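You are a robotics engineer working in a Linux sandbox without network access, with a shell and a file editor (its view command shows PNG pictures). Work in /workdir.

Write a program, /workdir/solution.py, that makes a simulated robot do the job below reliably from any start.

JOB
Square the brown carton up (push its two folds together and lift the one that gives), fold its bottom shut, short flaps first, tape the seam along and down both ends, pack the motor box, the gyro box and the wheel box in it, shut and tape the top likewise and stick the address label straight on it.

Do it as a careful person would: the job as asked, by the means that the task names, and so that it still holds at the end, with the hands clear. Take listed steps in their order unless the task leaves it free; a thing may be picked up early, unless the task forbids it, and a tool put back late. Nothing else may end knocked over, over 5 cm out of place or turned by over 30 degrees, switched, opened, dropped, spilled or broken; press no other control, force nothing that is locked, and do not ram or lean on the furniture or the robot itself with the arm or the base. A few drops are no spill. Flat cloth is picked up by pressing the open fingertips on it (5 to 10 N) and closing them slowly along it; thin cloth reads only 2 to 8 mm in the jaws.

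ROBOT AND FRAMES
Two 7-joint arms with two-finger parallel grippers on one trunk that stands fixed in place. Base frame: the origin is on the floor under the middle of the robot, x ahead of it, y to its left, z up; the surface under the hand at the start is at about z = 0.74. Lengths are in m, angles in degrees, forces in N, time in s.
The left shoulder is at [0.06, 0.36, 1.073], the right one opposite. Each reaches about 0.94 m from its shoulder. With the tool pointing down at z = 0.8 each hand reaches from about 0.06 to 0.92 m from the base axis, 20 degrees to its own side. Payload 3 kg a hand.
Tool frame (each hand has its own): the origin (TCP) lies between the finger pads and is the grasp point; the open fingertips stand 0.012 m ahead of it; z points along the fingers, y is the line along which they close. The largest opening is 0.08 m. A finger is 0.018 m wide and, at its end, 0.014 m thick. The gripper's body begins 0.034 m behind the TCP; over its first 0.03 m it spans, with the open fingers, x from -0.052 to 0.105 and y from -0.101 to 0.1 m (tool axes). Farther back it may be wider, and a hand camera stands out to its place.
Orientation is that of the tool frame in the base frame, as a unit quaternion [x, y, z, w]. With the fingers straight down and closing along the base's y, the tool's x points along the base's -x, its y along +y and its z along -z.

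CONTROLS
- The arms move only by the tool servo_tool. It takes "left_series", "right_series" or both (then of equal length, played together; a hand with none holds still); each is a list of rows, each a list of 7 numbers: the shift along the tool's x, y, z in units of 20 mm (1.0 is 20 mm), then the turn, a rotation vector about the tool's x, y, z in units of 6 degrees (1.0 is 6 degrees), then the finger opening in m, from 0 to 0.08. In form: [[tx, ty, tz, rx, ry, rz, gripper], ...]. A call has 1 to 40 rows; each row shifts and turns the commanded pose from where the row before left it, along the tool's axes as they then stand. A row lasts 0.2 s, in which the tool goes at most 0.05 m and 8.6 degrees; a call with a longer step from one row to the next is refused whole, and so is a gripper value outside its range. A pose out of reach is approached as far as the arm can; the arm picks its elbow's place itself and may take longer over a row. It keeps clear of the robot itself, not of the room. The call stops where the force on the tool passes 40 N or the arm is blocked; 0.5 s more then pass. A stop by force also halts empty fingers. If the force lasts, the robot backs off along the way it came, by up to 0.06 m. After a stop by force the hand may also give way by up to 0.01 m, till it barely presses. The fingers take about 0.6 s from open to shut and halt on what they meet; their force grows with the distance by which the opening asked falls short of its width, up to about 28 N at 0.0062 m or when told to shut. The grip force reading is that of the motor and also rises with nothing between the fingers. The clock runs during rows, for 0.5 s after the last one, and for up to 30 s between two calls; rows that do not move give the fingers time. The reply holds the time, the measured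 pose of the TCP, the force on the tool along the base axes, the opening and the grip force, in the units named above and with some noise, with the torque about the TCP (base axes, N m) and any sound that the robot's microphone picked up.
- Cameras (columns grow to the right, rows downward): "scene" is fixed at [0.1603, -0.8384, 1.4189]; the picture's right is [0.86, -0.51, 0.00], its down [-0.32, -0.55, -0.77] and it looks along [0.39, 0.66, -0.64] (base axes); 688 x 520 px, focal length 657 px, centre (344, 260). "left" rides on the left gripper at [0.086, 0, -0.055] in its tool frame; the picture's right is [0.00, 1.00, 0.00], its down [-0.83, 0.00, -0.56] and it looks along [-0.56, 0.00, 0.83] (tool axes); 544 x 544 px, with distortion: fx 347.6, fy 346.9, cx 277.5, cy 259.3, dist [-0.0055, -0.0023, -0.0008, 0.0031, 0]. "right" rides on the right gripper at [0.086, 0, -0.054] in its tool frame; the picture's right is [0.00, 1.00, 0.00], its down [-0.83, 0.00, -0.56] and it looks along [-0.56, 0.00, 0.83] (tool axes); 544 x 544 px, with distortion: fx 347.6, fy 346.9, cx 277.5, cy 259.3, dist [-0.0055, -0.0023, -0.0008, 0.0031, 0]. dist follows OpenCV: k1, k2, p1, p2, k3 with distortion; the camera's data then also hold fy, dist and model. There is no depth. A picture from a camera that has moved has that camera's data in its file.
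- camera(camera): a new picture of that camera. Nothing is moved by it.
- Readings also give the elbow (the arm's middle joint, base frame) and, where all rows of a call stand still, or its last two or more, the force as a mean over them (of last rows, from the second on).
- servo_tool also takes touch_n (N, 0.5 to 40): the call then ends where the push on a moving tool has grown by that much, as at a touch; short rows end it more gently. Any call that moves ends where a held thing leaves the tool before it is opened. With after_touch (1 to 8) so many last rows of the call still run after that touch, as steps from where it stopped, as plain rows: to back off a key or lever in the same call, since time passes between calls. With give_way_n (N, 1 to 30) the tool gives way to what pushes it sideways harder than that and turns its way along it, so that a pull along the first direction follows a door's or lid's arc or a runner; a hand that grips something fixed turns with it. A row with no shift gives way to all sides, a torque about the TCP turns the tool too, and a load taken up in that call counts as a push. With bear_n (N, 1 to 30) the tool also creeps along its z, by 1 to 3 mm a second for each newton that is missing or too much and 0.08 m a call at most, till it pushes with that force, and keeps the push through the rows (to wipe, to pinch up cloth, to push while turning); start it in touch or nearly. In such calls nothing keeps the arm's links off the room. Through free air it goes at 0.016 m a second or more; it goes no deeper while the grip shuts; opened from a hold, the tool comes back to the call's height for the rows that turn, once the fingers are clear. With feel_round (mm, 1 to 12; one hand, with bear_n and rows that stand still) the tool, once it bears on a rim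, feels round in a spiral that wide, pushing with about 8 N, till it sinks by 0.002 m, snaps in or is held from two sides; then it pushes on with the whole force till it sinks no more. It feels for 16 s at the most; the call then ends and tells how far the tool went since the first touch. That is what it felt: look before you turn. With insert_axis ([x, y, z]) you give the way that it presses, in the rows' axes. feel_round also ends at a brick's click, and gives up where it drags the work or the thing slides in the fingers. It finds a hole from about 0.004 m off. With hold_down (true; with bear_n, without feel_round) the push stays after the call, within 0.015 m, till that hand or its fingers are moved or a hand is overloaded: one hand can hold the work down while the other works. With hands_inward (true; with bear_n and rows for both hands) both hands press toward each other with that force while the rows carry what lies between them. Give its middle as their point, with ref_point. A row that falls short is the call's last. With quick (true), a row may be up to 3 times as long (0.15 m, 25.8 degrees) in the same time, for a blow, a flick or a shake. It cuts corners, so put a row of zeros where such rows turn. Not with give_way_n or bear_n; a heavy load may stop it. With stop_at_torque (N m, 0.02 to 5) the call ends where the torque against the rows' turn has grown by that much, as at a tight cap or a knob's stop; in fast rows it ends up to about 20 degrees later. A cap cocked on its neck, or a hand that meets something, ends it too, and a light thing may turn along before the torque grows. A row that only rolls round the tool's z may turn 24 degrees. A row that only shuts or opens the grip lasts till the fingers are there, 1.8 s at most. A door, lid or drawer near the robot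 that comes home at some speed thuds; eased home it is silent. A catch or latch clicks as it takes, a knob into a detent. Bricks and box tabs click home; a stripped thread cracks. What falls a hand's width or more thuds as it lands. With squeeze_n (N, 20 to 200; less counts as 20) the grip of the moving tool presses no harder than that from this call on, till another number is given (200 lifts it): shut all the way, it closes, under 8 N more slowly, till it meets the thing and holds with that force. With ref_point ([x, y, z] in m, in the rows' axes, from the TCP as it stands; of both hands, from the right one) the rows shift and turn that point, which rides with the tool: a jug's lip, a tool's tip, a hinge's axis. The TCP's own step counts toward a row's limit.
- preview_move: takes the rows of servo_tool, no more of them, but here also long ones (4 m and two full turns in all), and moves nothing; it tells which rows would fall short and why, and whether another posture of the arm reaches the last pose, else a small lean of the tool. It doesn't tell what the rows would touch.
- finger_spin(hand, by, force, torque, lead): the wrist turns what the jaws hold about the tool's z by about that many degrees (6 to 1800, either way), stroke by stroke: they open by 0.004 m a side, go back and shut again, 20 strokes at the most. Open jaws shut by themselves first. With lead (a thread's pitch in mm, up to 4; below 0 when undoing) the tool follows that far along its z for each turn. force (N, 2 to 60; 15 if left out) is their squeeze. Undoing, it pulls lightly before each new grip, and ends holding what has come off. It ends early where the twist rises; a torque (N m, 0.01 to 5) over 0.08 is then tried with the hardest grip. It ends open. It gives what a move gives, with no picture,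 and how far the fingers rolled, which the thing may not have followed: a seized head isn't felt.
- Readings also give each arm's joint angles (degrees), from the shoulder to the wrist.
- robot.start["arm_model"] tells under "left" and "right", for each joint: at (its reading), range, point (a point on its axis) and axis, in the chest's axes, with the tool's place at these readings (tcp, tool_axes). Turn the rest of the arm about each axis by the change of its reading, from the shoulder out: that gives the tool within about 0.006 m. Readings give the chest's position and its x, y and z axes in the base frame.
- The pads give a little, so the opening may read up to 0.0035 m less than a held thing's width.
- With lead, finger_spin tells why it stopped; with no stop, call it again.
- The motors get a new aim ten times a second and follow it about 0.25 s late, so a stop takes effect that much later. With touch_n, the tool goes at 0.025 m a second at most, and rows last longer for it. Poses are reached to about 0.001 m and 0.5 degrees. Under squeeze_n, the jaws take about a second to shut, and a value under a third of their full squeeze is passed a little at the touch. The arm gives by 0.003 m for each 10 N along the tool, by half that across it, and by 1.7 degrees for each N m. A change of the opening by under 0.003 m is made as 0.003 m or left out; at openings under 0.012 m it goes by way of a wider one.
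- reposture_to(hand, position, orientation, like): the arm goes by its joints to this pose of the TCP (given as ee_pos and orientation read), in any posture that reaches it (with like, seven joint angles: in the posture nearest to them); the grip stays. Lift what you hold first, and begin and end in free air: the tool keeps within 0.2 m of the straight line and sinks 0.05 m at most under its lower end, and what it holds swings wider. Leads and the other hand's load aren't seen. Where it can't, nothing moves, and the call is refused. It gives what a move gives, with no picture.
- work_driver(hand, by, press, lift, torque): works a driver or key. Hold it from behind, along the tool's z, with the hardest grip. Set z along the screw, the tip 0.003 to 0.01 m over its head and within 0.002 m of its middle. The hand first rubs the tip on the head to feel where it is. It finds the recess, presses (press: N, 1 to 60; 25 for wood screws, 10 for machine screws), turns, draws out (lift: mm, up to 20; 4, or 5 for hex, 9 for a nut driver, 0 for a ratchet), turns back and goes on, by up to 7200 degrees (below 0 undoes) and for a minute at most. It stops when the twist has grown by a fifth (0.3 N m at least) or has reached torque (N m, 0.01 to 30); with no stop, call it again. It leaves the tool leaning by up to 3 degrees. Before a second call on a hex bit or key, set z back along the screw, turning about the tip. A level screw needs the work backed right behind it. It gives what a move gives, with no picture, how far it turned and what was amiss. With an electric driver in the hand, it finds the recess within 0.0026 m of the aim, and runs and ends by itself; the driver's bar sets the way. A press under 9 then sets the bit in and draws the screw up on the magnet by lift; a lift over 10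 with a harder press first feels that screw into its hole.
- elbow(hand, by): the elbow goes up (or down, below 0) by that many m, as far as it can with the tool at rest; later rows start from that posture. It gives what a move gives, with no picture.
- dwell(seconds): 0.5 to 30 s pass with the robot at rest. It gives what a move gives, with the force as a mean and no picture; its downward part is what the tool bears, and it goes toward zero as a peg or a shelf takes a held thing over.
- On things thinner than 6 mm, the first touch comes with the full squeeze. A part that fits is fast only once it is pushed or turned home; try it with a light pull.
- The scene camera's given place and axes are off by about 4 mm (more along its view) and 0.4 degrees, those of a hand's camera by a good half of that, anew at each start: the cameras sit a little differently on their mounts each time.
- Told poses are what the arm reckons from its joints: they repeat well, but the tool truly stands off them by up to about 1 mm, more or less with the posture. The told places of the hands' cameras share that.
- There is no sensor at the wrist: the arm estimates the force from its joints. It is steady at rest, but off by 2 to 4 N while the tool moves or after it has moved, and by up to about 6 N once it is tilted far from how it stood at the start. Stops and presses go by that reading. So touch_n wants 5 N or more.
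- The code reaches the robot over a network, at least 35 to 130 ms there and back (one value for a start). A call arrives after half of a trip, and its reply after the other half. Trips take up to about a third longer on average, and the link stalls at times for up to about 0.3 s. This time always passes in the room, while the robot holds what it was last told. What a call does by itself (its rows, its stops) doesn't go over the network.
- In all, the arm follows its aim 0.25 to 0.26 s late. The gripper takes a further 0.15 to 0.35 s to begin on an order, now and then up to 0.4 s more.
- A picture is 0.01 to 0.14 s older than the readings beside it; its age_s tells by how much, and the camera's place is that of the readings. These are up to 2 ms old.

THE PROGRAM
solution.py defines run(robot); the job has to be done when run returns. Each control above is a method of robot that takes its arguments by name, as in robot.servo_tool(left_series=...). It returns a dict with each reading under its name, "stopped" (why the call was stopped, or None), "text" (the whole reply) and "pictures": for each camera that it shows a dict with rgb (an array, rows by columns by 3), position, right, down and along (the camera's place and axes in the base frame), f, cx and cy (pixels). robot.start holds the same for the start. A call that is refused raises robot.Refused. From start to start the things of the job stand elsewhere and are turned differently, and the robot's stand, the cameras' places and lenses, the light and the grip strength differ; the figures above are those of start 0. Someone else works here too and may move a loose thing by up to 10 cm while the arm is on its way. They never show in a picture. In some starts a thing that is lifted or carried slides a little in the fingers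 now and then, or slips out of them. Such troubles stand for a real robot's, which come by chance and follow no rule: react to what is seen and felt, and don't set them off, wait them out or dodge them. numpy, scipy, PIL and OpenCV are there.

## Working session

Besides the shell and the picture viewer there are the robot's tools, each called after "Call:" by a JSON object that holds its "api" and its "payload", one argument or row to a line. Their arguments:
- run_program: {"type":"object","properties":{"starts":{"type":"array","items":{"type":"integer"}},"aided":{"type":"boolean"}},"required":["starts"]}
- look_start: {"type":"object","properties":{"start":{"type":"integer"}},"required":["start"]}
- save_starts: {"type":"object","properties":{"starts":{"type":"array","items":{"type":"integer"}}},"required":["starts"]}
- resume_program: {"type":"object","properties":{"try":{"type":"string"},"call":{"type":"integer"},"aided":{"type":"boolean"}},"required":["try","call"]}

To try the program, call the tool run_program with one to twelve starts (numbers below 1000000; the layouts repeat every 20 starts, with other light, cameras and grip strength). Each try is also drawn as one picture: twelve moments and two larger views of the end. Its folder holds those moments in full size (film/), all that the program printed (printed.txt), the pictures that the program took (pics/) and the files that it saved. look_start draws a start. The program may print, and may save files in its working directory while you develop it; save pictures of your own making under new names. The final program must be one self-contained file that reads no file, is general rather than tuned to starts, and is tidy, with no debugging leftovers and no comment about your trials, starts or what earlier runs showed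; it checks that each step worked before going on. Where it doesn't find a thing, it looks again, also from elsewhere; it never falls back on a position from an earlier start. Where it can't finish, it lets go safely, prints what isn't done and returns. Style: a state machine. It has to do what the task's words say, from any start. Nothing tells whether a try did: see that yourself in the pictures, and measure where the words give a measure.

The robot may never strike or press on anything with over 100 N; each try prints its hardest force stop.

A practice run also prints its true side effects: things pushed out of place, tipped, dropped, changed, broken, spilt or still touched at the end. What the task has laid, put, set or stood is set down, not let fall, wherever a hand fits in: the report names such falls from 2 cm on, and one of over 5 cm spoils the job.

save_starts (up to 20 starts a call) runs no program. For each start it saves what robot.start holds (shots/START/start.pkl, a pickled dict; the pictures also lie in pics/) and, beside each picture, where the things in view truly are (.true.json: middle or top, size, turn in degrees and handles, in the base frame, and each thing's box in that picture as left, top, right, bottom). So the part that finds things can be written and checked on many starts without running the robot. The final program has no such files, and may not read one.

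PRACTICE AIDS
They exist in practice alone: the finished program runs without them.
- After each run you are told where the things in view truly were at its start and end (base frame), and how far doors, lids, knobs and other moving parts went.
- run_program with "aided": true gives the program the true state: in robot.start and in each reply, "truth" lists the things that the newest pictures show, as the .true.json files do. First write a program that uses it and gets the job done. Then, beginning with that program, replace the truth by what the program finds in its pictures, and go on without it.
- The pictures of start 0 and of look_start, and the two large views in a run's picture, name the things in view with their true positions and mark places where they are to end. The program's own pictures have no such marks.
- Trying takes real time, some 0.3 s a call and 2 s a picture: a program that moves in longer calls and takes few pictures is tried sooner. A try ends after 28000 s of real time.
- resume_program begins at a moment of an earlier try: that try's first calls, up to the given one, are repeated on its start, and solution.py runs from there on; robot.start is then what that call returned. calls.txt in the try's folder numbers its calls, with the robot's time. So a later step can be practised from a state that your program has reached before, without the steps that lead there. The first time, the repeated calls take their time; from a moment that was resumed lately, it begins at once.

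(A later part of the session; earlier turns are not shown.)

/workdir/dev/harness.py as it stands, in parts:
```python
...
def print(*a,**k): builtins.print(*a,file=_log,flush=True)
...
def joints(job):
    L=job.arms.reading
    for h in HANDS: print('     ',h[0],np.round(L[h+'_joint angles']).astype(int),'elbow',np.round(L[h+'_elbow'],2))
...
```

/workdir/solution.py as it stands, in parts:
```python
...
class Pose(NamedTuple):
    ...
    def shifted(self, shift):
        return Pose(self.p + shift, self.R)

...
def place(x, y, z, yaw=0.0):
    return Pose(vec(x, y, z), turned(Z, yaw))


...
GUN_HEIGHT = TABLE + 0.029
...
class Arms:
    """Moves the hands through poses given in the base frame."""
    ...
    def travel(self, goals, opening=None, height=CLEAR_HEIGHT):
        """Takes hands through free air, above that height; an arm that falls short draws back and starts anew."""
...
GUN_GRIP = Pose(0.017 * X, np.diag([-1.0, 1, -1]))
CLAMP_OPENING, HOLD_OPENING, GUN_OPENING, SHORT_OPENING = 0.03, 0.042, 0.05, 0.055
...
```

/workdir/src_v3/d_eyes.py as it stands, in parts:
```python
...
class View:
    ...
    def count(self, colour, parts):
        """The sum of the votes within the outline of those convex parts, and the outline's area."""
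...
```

View /workdir/tmp/m2.png

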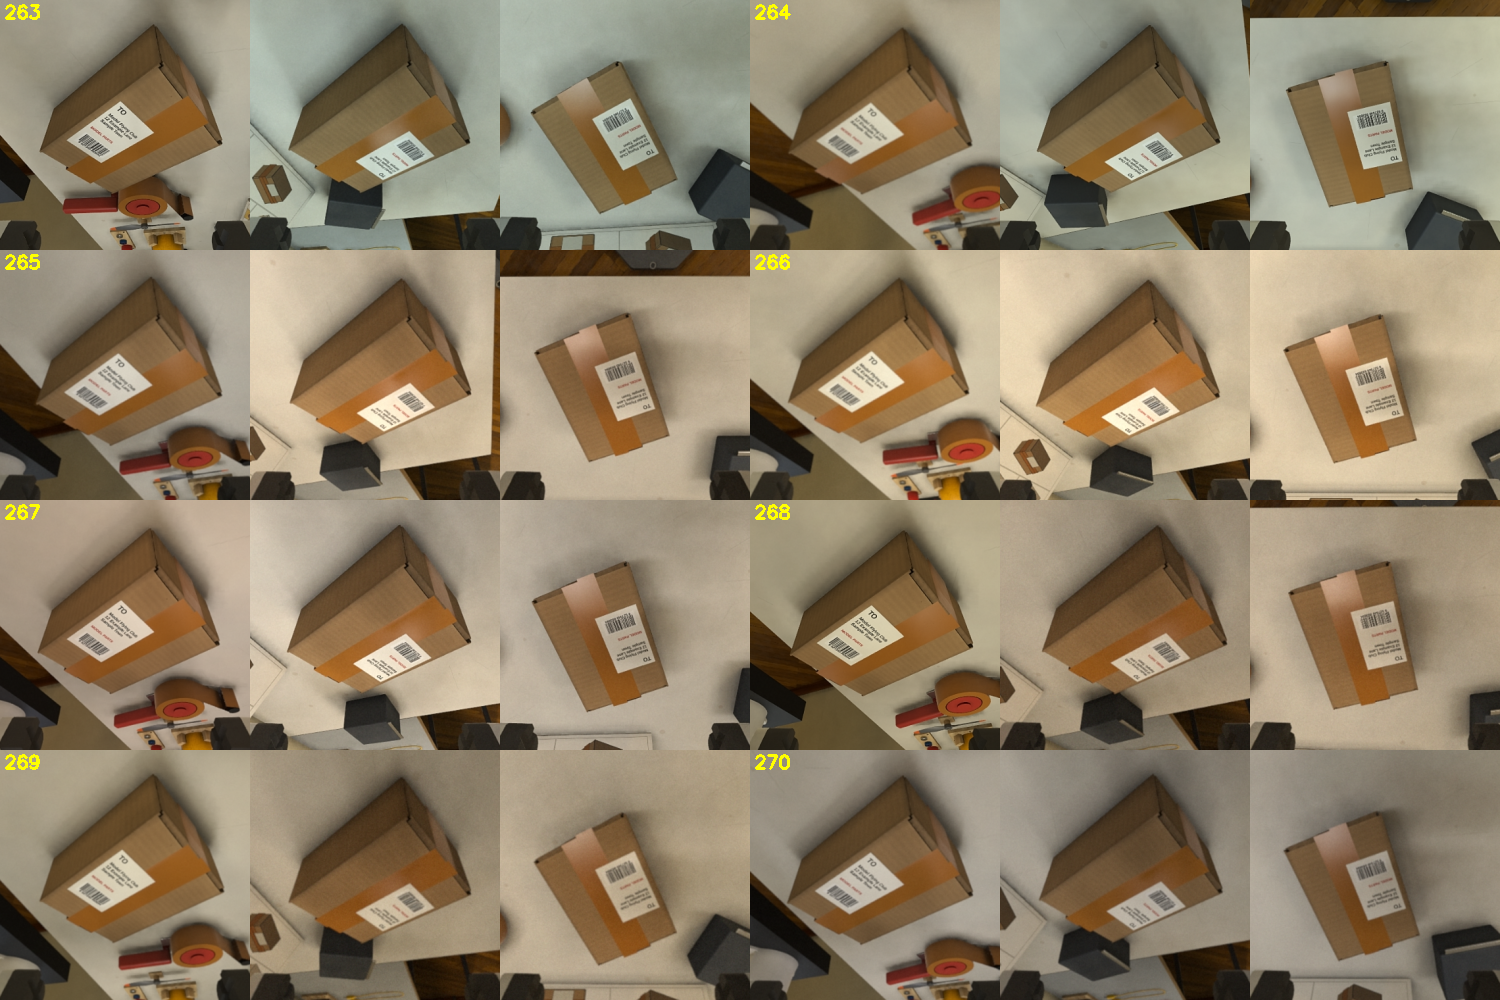

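View /workdir/tmp/m.png

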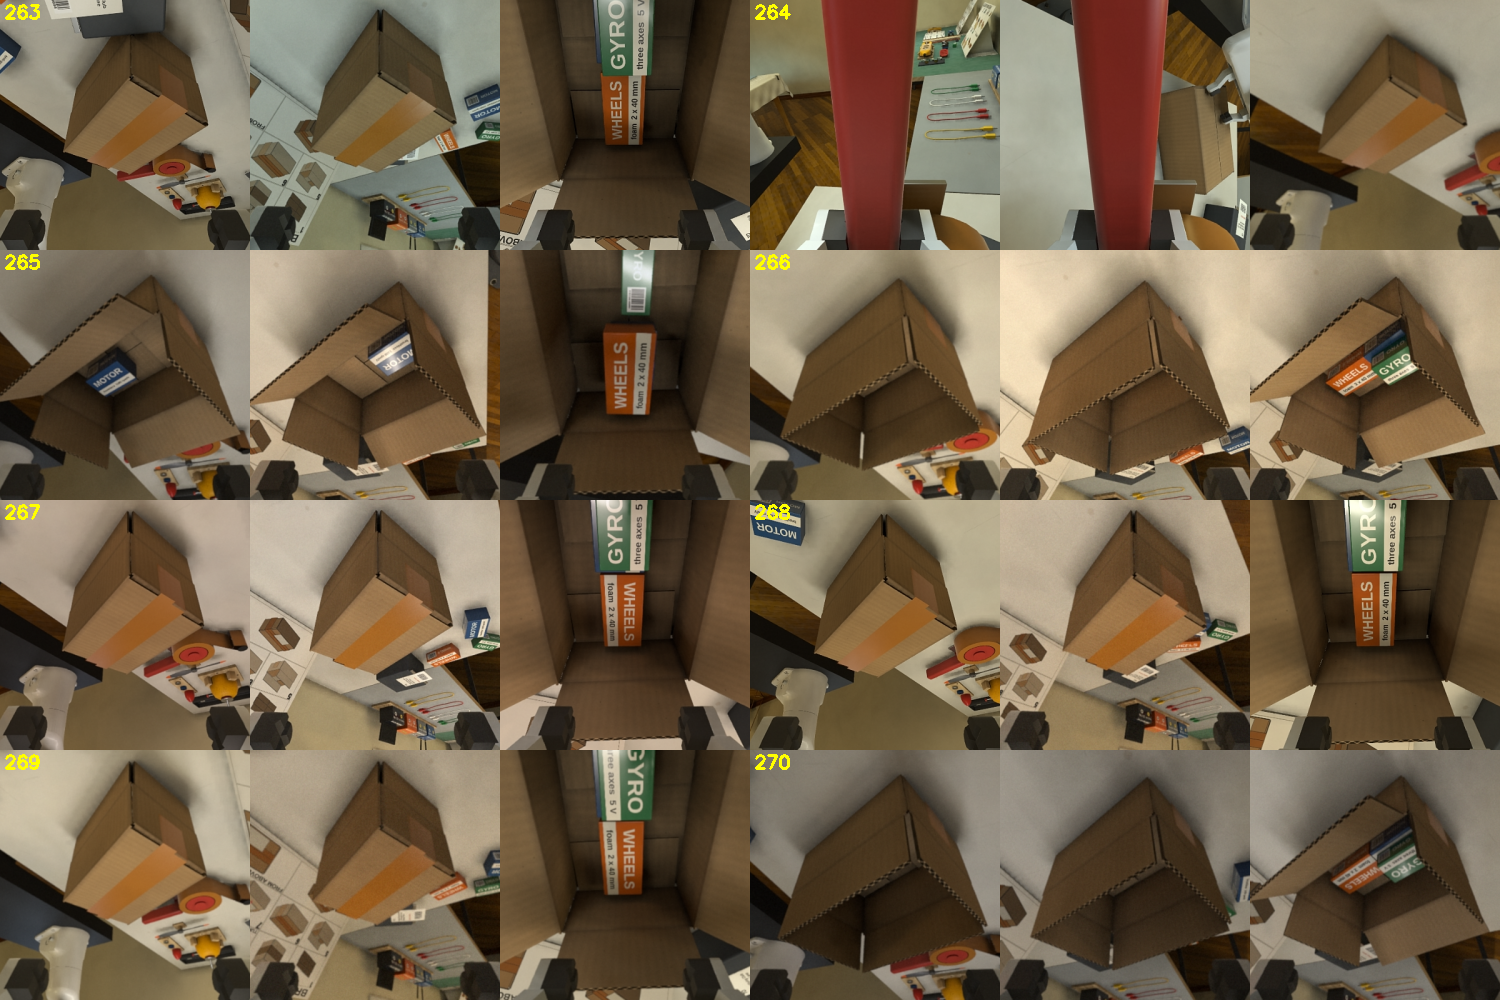

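View /workdir/runs/143_start263/film.png

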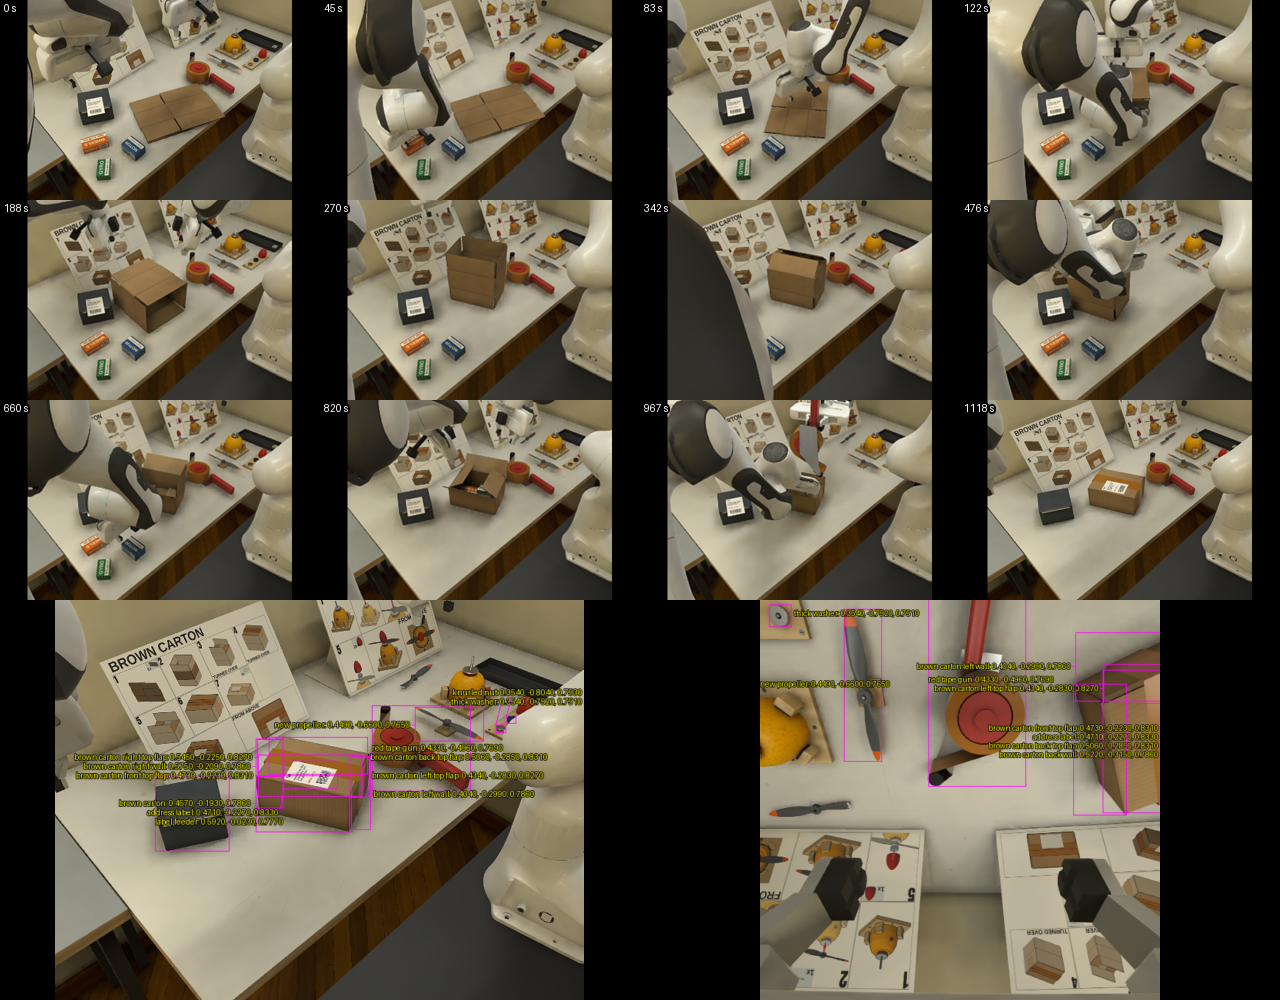

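```bash
cd /workdir && cat dev/build.sh | head -30; sed -n 150,200p runs/143_start263/calls.txt | tr '\n' ';'; echo; ls runs/143_start263/pics/*.png | xargs -n1 basename | sed -n 20,50p | tr '\n' ' '; echo; grep -l "blocked" runs/*/log.txt runs/*/printed.txt 2>/dev/null | tail -20; grep -h "blocked" runs/1[2-4]*/log.txt 2>/dev/null | cut -c1-170 | tail
```

```text
#!/bin/bash
cd /workdir; echo "$@" > dev/stop
cat src/a_base.py src/b_arms.py src/c_moves.py src/d_eyes.py src/e_room.py src/f_job.py dev/harness.py dev/ctruth.py dev/truth.py dev/extra.py > solution.py; python3 -m py_compile solution.py
OMP_NUM_THREADS=1 python3 -c "import runpy,os; os.chdir('/tmp'); runpy.run_path('/workdir/solution.py')" || echo BUILD BROKEN
150 335.1 s dwell;151 335.2 s camera;152 336.3 s dwell;153 336.5 s camera;154 341.8 s servo_tool;155 346.1 s servo_tool;156 349.1 s servo_tool;157 352.5 s servo_tool;158 356.8 s servo_tool;159 357.9 s dwell;160 358.1 s camera;161 363.6 s servo_tool;162 364.7 s dwell;163 364.9 s camera;164 367.8 s servo_tool;165 370.1 s servo_tool;166 371.2 s dwell;167 371.3 s camera;168 375.2 s servo_tool;169 376.4 s dwell;170 376.5 s camera;171 377.6 s servo_tool;172 378.6 s servo_tool;173 379.4 s servo_tool;174 380.7 s servo_tool;175 384.2 s servo_tool;176 386.4 s servo_tool;177 387.6 s dwell;178 387.7 s camera;179 392.0 s servo_tool;180 393.1 s dwell;181 393.3 s camera;182 394.4 s dwell;183 394.6 s camera;184 397.4 s servo_tool;185 398.5 s dwell;186 398.6 s camera;187 399.9 s dwell;188 400.0 s camera;189 403.1 s servo_tool;190 404.3 s dwell;191 404.4 s camera;192 405.5 s dwell;193 405.6 s camera;194 407.1 s servo_tool;195 408.2 s dwell;196 408.4 s camera;197 409.6 s dwell;198 409.7 s camera;199 411.4 s servo_tool;200 412.5 s dwell;
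101_right.png 117_left.png 119_right.png 137_left.png 139_right.png 151_left.png 153_right.png 169_left.png 171_right.png 184_left.png 186_right.png 194_right.png 198_right.png 202_right.png 205_right.png 214_right.png 217_left.png 219_right.png 222_left.png 224_right.png 227_left.png 230_right.png 233_left.png 235_right.png 238_left.png 240_right.png 243_left.png 245_right.png 254_right.png 257_right.png 261_right.png 
runs/115_start111/log.txt
runs/121_start111/log.txt
runs/143_start263/printed.txt
   STOP 72 stopped in row 7 (left hand): the arm was blocked (arm near the other arm); the commanded pose is now the measured one
place_tube: a move was stopped in row 7 (left hand): the arm was blocked (arm near the other arm)
```

```bash
cd /workdir && cp versions/v3_run142_143.py solution.py && cat >> solution.py <<'P'


def run(robot):
    arms = Arms(robot)
    def show(tag):
        r = arms.reading
        print(tag, {k: r[k] for k in r if any(w in k for w in ("joint", "elbow", "ee_pos", "ft_force"))})
    show("start")
    gun = place(0.437, -0.499, GUN_HEIGHT, -7)
    try:
        arms.travel({RIGHT: (gun @ GUN_GRIP).shifted(0.07 * Z)}, opening=GUN_OPENING)
    except Trouble as t:
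        print("trouble", t)
    print(arms.reading["text"][:900])
    show("after")
P
```

```text
(no output)
```

Call:
{"api": "resume_program", "payload": {
  "try": "143_start263",
  "call": 163
}}

```text
start 263: the program ran to its end; ended at 368 s after 1 calls; force stops 0; side effects: parcel back bottom is still touched; parcel front bottom is still touched; picture: runs/144_start263/film.png
truly, at the start (base frame, m): brown carton middle [0.412, -0.197, 0.742], turned -111.0 degrees; motor box middle [0.349, -0.014, 0.758], turned 5.0 degrees; brown carton inside top [0.376, -0.184, 0.811], turned -111.0 degrees; gyro box middle [0.351, 0.104, 0.753], turned -38.0 degrees; wheel box middle [0.46, 0.068, 0.755], turned 69.0 degrees; address label middle [0.558, -0.007, 0.815], turned -116.0 degrees; brown carton back top flap middle [0.438, -0.352, 0.75], turned to 0.0 degrees (shut 90.0, open 0.0); brown carton back wall middle [0.364, -0.324, 0.75], turned to 178.0 degrees (shut 90.0, open 0.0); brown carton back bottom flap middle [0.29, -0.295, 0.75], turned to 0.0 degrees (shut 90.0, open 0.0); brown carton right bottom flap middle [0.284, -0.323, 0.744], turned to -0.0 degrees (shut 90.0, open 0.0); brown carton front top flap middle [0.486, -0.225, 0.742], turned to 0.0 degrees (shut 90.0, open 0.0); brown carton left top flap middle [0.492, -0.198, 0.748], turned to 0.0 degrees (shut 90.0, open 0.0); red tape gun middle [0.437, -0.499, 0.769], turned -7.0 degrees; brown carton left wall middle [0.422, -0.172, 0.748], turned to 2.0 degrees (shut 90.0, open 0.0); label feeder middle [0.592, -0.024, 0.777], turned -116.0 degrees; brown carton front bottom flap middle [0.338, -0.169, 0.742], turned to 0.0 degrees (shut 90.0, open 0.0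)
truly, at the end (base frame, m): brown carton middle [0.483, -0.215, 0.853], turned -154.0 degrees; motor box middle [0.349, -0.014, 0.758], turned 5.0 degrees; gyro box middle [0.351, 0.104, 0.753], turned -38.0 degrees; wheel box middle [0.459, 0.069, 0.755], turned 89.0 degrees; address label middle [0.558, -0.007, 0.815], turned -116.0 degrees; brown carton right wall middle [0.425, -0.322, 0.853], turned to 88.2 degrees (shut 90.0, open 0.0); red tape gun middle [0.437, -0.499, 0.769], turned -7.0 degrees; brown carton front bottom flap middle [0.498, -0.246, 0.897], turned to 90.7 degrees (shut 90.0, open 0.0); brown carton back wall middle [0.541, -0.341, 0.853], turned to 91.8 degrees (shut 90.0, open 0.0); brown carton left bottom flap middle [0.568, -0.25, 0.889], turned to 97.5 degrees (shut 90.0, open 0.0); brown carton right top flap middle [0.425, -0.321, 0.778], turned to 0.0 degrees (shut 90.0, open 0.0); brown carton back top flap middle [0.541, -0.34, 0.774], turned to 1.7 degrees (shut 90.0, open 0.0); brown carton front top flap middle [0.483, -0.215, 0.774], turned to -0.4 degrees (shut 90.0, open 0.0); brown carton left wall middle [0.599, -0.235, 0.853], turned to 88.2 degrees (shut 90.0, open 0.0); new propeller middle [0.449, -0.66, 0.765], turned 0.0 degrees; brown carton left top flap middle [0.599, -0.235, 0.778], turned to 0.0 degrees (shut 90.0, open 0.0)
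truly, parts that move: brown carton back top flap turns from 90 (shut) to 0 (open) degrees: 0 at the start, 0 to 1.9 on the way, 1.7 at the end; brown carton back wall turns from 90 (shut) to 0 (open) degrees: 178 at the start, 46 to 178 on the way, 91.8 at the end; brown carton back bottom flap turns from 90 (shut) to 0 (open) degrees: 0 at the start, -1.5 to 90.5 on the way, 90.5 at the end; brown carton right bottom flap turns from 90 (shut) to 0 (open) degrees: -0 at the start, -0 to 151.4 on the way, 93.8 at the end; brown carton front top flap turns from 90 (shut) to 0 (open) degrees: 0 at the start, -0.7 to 0.9 on the way, -0.4 at the end; brown carton left top flap turns from 90 (shut) to 0 (open) degrees: 0 at the start, 0 to 0 on the way, 0 at the end; brown carton left wall turns from 90 (shut) to 0 (open) degrees: 2 at the start, 2 to 134 on the way, 88.2 at the end; brown carton front bottom flap turns from 90 (shut) to 0 (open) degrees: 0 at the start, 0 to 90.7 on the way, 90.7 at the end
start {'left_ee_pos': [0.4575, -0.3061, 0.9135], 'left_ft_force': [-0.4, -1.0, 17.7], 'left_joint angles': [43.6, 44.0, 21.8, 86.4, -56.5, 37.8, 75.2], 'left_elbow': [0.2382, 0.148, 1.2471], 'right_ee_pos': [0.4415, -0.4931, 1.075], 'right_ft_force': [-0.5, 1.6, 0.5], 'right_joint angles': [-52.4, -21.4, 32.0, 135.4, 6.6, 74.5, -25.9], 'right_elbow': [0.0641, -0.2929, 1.393]}
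time_s: 368.3
left_ee_pos: [0.4573, -0.3059, 0.9134]
left_orientation: [0.197, 0.943, -0.056, 0.263]
left_ft_force: [-2.1, 1.2, 16.9]
left_ft_torque: [0.1, -0.45, -0.2]
left_finger_gap: 0.0598
left_finger_force: 0.1
left_joint angles: [43.8, 43.8, 21.4, 86.8, -57.5, 37.3, 75.8]
left_elbow: [0.2368, 0.148, 1.2481]
right_ee_pos: [0.454, -0.5024, 0.8401]
right_orientation: [0.063, 0.998, -0.002, 0.0]
right_ft_force: [-0.3, 0.5, 0.9]
right_ft_torque: [-0.05, 0.11, -0.07]
right_finger_gap: 0.0496
right_finger_force: 0.1
right_joint angles: [-65.4, 9.5, 42.2, 152.2, -17.9, 21.7, 0.3]
right_elbow: [0.1571, -0.4391, 1.375]
right joints allow a turn about the tool's z of: [30.0, -240.0]
the right forearm leant on something, up to 9 N
chest position: [-0.0004, 0.0003, 1.0729]
chest axes: [[1.0, 0.0, 0.0003], [0.0, 1.0, -0.0002], [-0.0003, 0.0002, 1.0]]
after {'left_ee_pos': [0.4573, -0.3059, 0.9134], 'left_ft_force': [-2.1, 1.2, 16.9], 'left_joint angles': [43.8, 43.8, 21.4, 86.8, -57.5, 37.3, 75.8], 'left_elbow': [0.2368, 0.148, 1.2481], 'right_ee_pos': [0.454, -0.5024, 0.8401], 'right_ft_force': [-0.3, 0.5, 0.9], 'right_joint angles': [-65.4, 9.5, 42.2, 152.2, -17.9, 21.7, 0.3], 'right_elbow': [0.1571, -0.4391, 1.375], "right joints allow a turn about the tool's z of": [30.0, -240.0]}
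```

```bash
cd /workdir && cp versions/v3_run142_143.py solution.py && cat dev/harness.py | head -90; grep -c "leant" runs/1[34]*/log.txt | grep -v ":0" | head -40
```

```text
# ================= dev harness
import pickle, glob, builtins, sys, os, traceback, time as _time
np.set_printoptions(suppress=True,linewidth=200,precision=4)
_log=open('log.txt','w')
def print(*a,**k): builtins.print(*a,file=_log,flush=True)
class Spy:
    def __init__(s,r): s.r=r; s.start=r.start; s.n=0; s.state=''; s.T={}
    def __getattr__(s,k):
        f=getattr(s.r,k)
        if not callable(f) or k in('preview_move','Refused'): return f
        def g(*a,**kw):
            s.n+=1; r=f(*a,**kw); s.reply=r
            if k=='camera':
                T={t['name'].replace('brown carton','C').strip():t for t in r.get('truth',[]) if 'centre' in t}
                pic=r['pictures'][kw['camera']]
                if getattr(s,'keep',True):
                    os.makedirs('data',exist_ok=True)
                    c=kw['camera']; A=s.job.arms; s.T.update(T); s.last=T
                    pickle.dump(dict(T=T,state=s.state,cam=c,hand=tuple(A.pose(c)) if c in HANDS else None,gap=A.gap(c) if c in HANDS else 0,err=s.job.mount_errors.get(c),white=s.job.whites.get(c),carton=tuple(s.job.carton or ()),pic={k:v for k,v in pic.items() if k!='rgb'},png=cv2.imencode('.png',pic['rgb'])[1]),open('data/%03d_%s_%s.pkl'%(s.n,s.state,kw['camera']),'wb'))
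            else:
                extra=[l for l in r['text'].split('\n') if ('out of reach' in l or 'itself' in l)]
                if r['stopped'] and 'changed by' not in r['stopped']: print('   STOP',s.n,r['stopped'][:300])
                snd=[r[k] for k in r if 'heard' in k and r[k] and (VERB or str(r[k]).replace('rip','').strip(', '))]
                if snd and getattr(s,'sounds',True): print('   SOUND',s.n,snd)
                if extra: print('   NOTE',s.n,str(extra)[:300])
            return r
        return g
def tline(T):
    s=''
    for n,t in sorted(T.items()):
        if n.startswith('C ') and 'now' in t and abs(t['now'])>1.6 and n not in('C back wall',) and not(n=='C right wall' and 'C left wall' in T): s+=' %s=%g'%(''.join(w[0] for w in n.split()[1:]),t['now'])
    if 'C' in T: s+=' | C %s yaw %s tilt %s'%(T['C']['centre'],T['C']['yaw'],T['C']['tilt'])
    return s
def peek(job,*cams,tag=''):
    L=job.arms.reading; f=lambda v,n:' '.join('%.*f'%(n,x) for x in v); T={}
    job.robot.keep=False
    for c in (cams or ('left','right')):
        if c: T.update({t['name'].replace('brown carton','C').strip():t for t in job.robot.camera(camera=c).get('truth',[]) if 'centre' in t})
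    job.robot.keep=True
    print('  %d t=%.0f %s'%(job.robot.n,L['time_s'],tag),*['%s[%s] F[%s] g%.1f j4=%.0f|'%(h[0],f(L[h+'_ee_pos'],3),f(L[h+'_ft_force'],0),1000*L[h+'_finger_gap'],L[h+'_joint angles'][3]) for h in HANDS],*[L[k] for k in L if 'heard' in k],tline(T))
    return T
def joints(job):
    L=job.arms.reading
    for h in HANDS: print('     ',h[0],np.round(L[h+'_joint angles']).astype(int),'elbow',np.round(L[h+'_elbow'],2))
def plain(o):
    if isinstance(o,Pose): return ('__pose__',o.p,o.R)
    if isinstance(o,Counter): return o
    if isinstance(o,dict): return {k:plain(v) for k,v in o.items()}
    if type(o) in(list,tuple): return type(o)(plain(v) for v in o)
    if type(o).__name__ in('Room',): return ('__obj__',type(o).__name__,plain(o.__dict__))
    return o
def unplain(o):
    if type(o) is tuple and len(o)==3 and isinstance(o[0],str):
        if o[0]=='__pose__': return Pose(o[1],o[2])
        if o[0]=='__obj__': x=object.__new__(globals()[o[1]]); x.__dict__.update(unplain(o[2])); return x
    if isinstance(o,Counter): return o
    if isinstance(o,dict): return {k:unplain(v) for k,v in o.items()}
    if type(o) in(list,tuple): return type(o)(unplain(v) for v in o)
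    return o
def mark(job,name):
    L=job.arms.reading
    job.arms.dwell(0.5); L=job.arms.reading
    pickle.dump(dict(t=L['time_s'],p=np.r_[L['left_ee_pos'],L['right_ee_pos']],state=name,n=job.robot.n,
        job=plain({k:v for k,v in job.__dict__.items() if k not in('robot','arms') and not callable(v) or isinstance(v,Pose)}),arms=plain(dict(aim=job.arms.aim,opening=job.arms.opening))),open('ck_%03d_%s.pkl'%(job.robot.n,name),'wb'))
    print('==',name,'call',job.robot.n,'t=%.0f'%L['time_s']); job.robot.state=name
def resume(job):
    st=job.robot.start
    if st['time_s']==0: return None
    key=np.r_[st['left_ee_pos'],st['right_ee_pos']]
    hint=open('/workdir/dev/hint').read().strip() if os.path.exists('/workdir/dev/hint') else ''
    for f in sorted(glob.glob('/workdir/runs/%s'%hint if hint else '/workdir/runs/*/ck_*_*.pkl'),reverse=True):
        c=pickle.load(open(f,'rb'))
        if hint: print('dt',c['t']-st['time_s'],c['p']-key)
        if hint or 'job' in c and abs(c['t']-st['time_s'])<0.35 and np.abs(c['p']-key).max()<0.0015:
            job.__dict__.update(unplain(c['job'])); job.arms.__dict__.update(unplain(c['arms'])); job.robot.n=c['n']; print('resumed',f); job.robot.state=c['state']
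            if job.room: job.room.__dict__.setdefault('sizes',dict(BOXES)); job.room.__dict__.setdefault('gun_away',c['state'] in('tape','put_gun_back'))
            if 'stacks' not in c['job']: job.stacks[-1]=sum(BOXES[n][2] for n in('motor box','gyro box') if 'pack the '+n in job.done)
            return getattr(job,c['state'])
    raise RuntimeError('no checkpoint')
```

```bash
cd /workdir && python3 - <<'P'
p='dev/harness.py'; s=open(p).read()
old="                if r['stopped'] and 'changed by' not in r['stopped']: print("
new="""                odd=[l for l in r['text'].split('\\n') if l.strip() and not re.match(r'(time_s|left_|right_|chest |(left|right) joints allow|stopped|heard)',l) and l not in extra]
                if odd:
                    fr=[f.name+':'+str(f.lineno) for f in traceback.extract_stack() if hasattr(Job,f.name) and f.name not in('run','step')]
                    print('   ODD',s.n,k,'>'.join(fr),' | '.join(odd)[:260])
                    if any('lean' in l or 'struck' in l for l in odd): joints(s.job)
                if r['stopped'] and 'changed by' not in r['stopped']: print("""
assert s.count(old)==1
open(p,'w').write(s.replace(old,new))
P
bash dev/build.sh; tail -30 dev/harness.py | cut -c1-200
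```

```text
    if type(o).__name__ in('Room',): return ('__obj__',type(o).__name__,plain(o.__dict__))
    return o
def unplain(o):
    if type(o) is tuple and len(o)==3 and isinstance(o[0],str):
        if o[0]=='__pose__': return Pose(o[1],o[2])
        if o[0]=='__obj__': x=object.__new__(globals()[o[1]]); x.__dict__.update(unplain(o[2])); return x
    if isinstance(o,Counter): return o
    if isinstance(o,dict): return {k:unplain(v) for k,v in o.items()}
    if type(o) in(list,tuple): return type(o)(unplain(v) for v in o)
    return o
def mark(job,name):
    L=job.arms.reading
    job.arms.dwell(0.5); L=job.arms.reading
    pickle.dump(dict(t=L['time_s'],p=np.r_[L['left_ee_pos'],L['right_ee_pos']],state=name,n=job.robot.n,
        job=plain({k:v for k,v in job.__dict__.items() if k not in('robot','arms') and not callable(v) or isinstance(v,Pose)}),arms=plain(dict(aim=job.arms.aim,opening=job.arms.opening))),open('ck_%03
    print('==',name,'call',job.robot.n,'t=%.0f'%L['time_s']); job.robot.state=name
def resume(job):
    st=job.robot.start
    if st['time_s']==0: return None
    key=np.r_[st['left_ee_pos'],st['right_ee_pos']]
    hint=open('/workdir/dev/hint').read().strip() if os.path.exists('/workdir/dev/hint') else ''
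    for f in sorted(glob.glob('/workdir/runs/%s'%hint if hint else '/workdir/runs/*/ck_*_*.pkl'),reverse=True):
        c=pickle.load(open(f,'rb'))
        if hint: print('dt',c['t']-st['time_s'],c['p']-key)
        if hint or 'job' in c and abs(c['t']-st['time_s'])<0.35 and np.abs(c['p']-key).max()<0.0015:
            job.__dict__.update(unplain(c['job'])); job.arms.__dict__.update(unplain(c['arms'])); job.robot.n=c['n']; print('resumed',f); job.robot.state=c['state']
            if job.room: job.room.__dict__.setdefault('sizes',dict(BOXES)); job.room.__dict__.setdefault('gun_away',c['state'] in('tape','put_gun_back'))
            if 'stacks' not in c['job']: job.stacks[-1]=sum(BOXES[n][2] for n in('motor box','gyro box') if 'pack the '+n in job.done)
            return getattr(job,c['state'])
    raise RuntimeError('no checkpoint')
```

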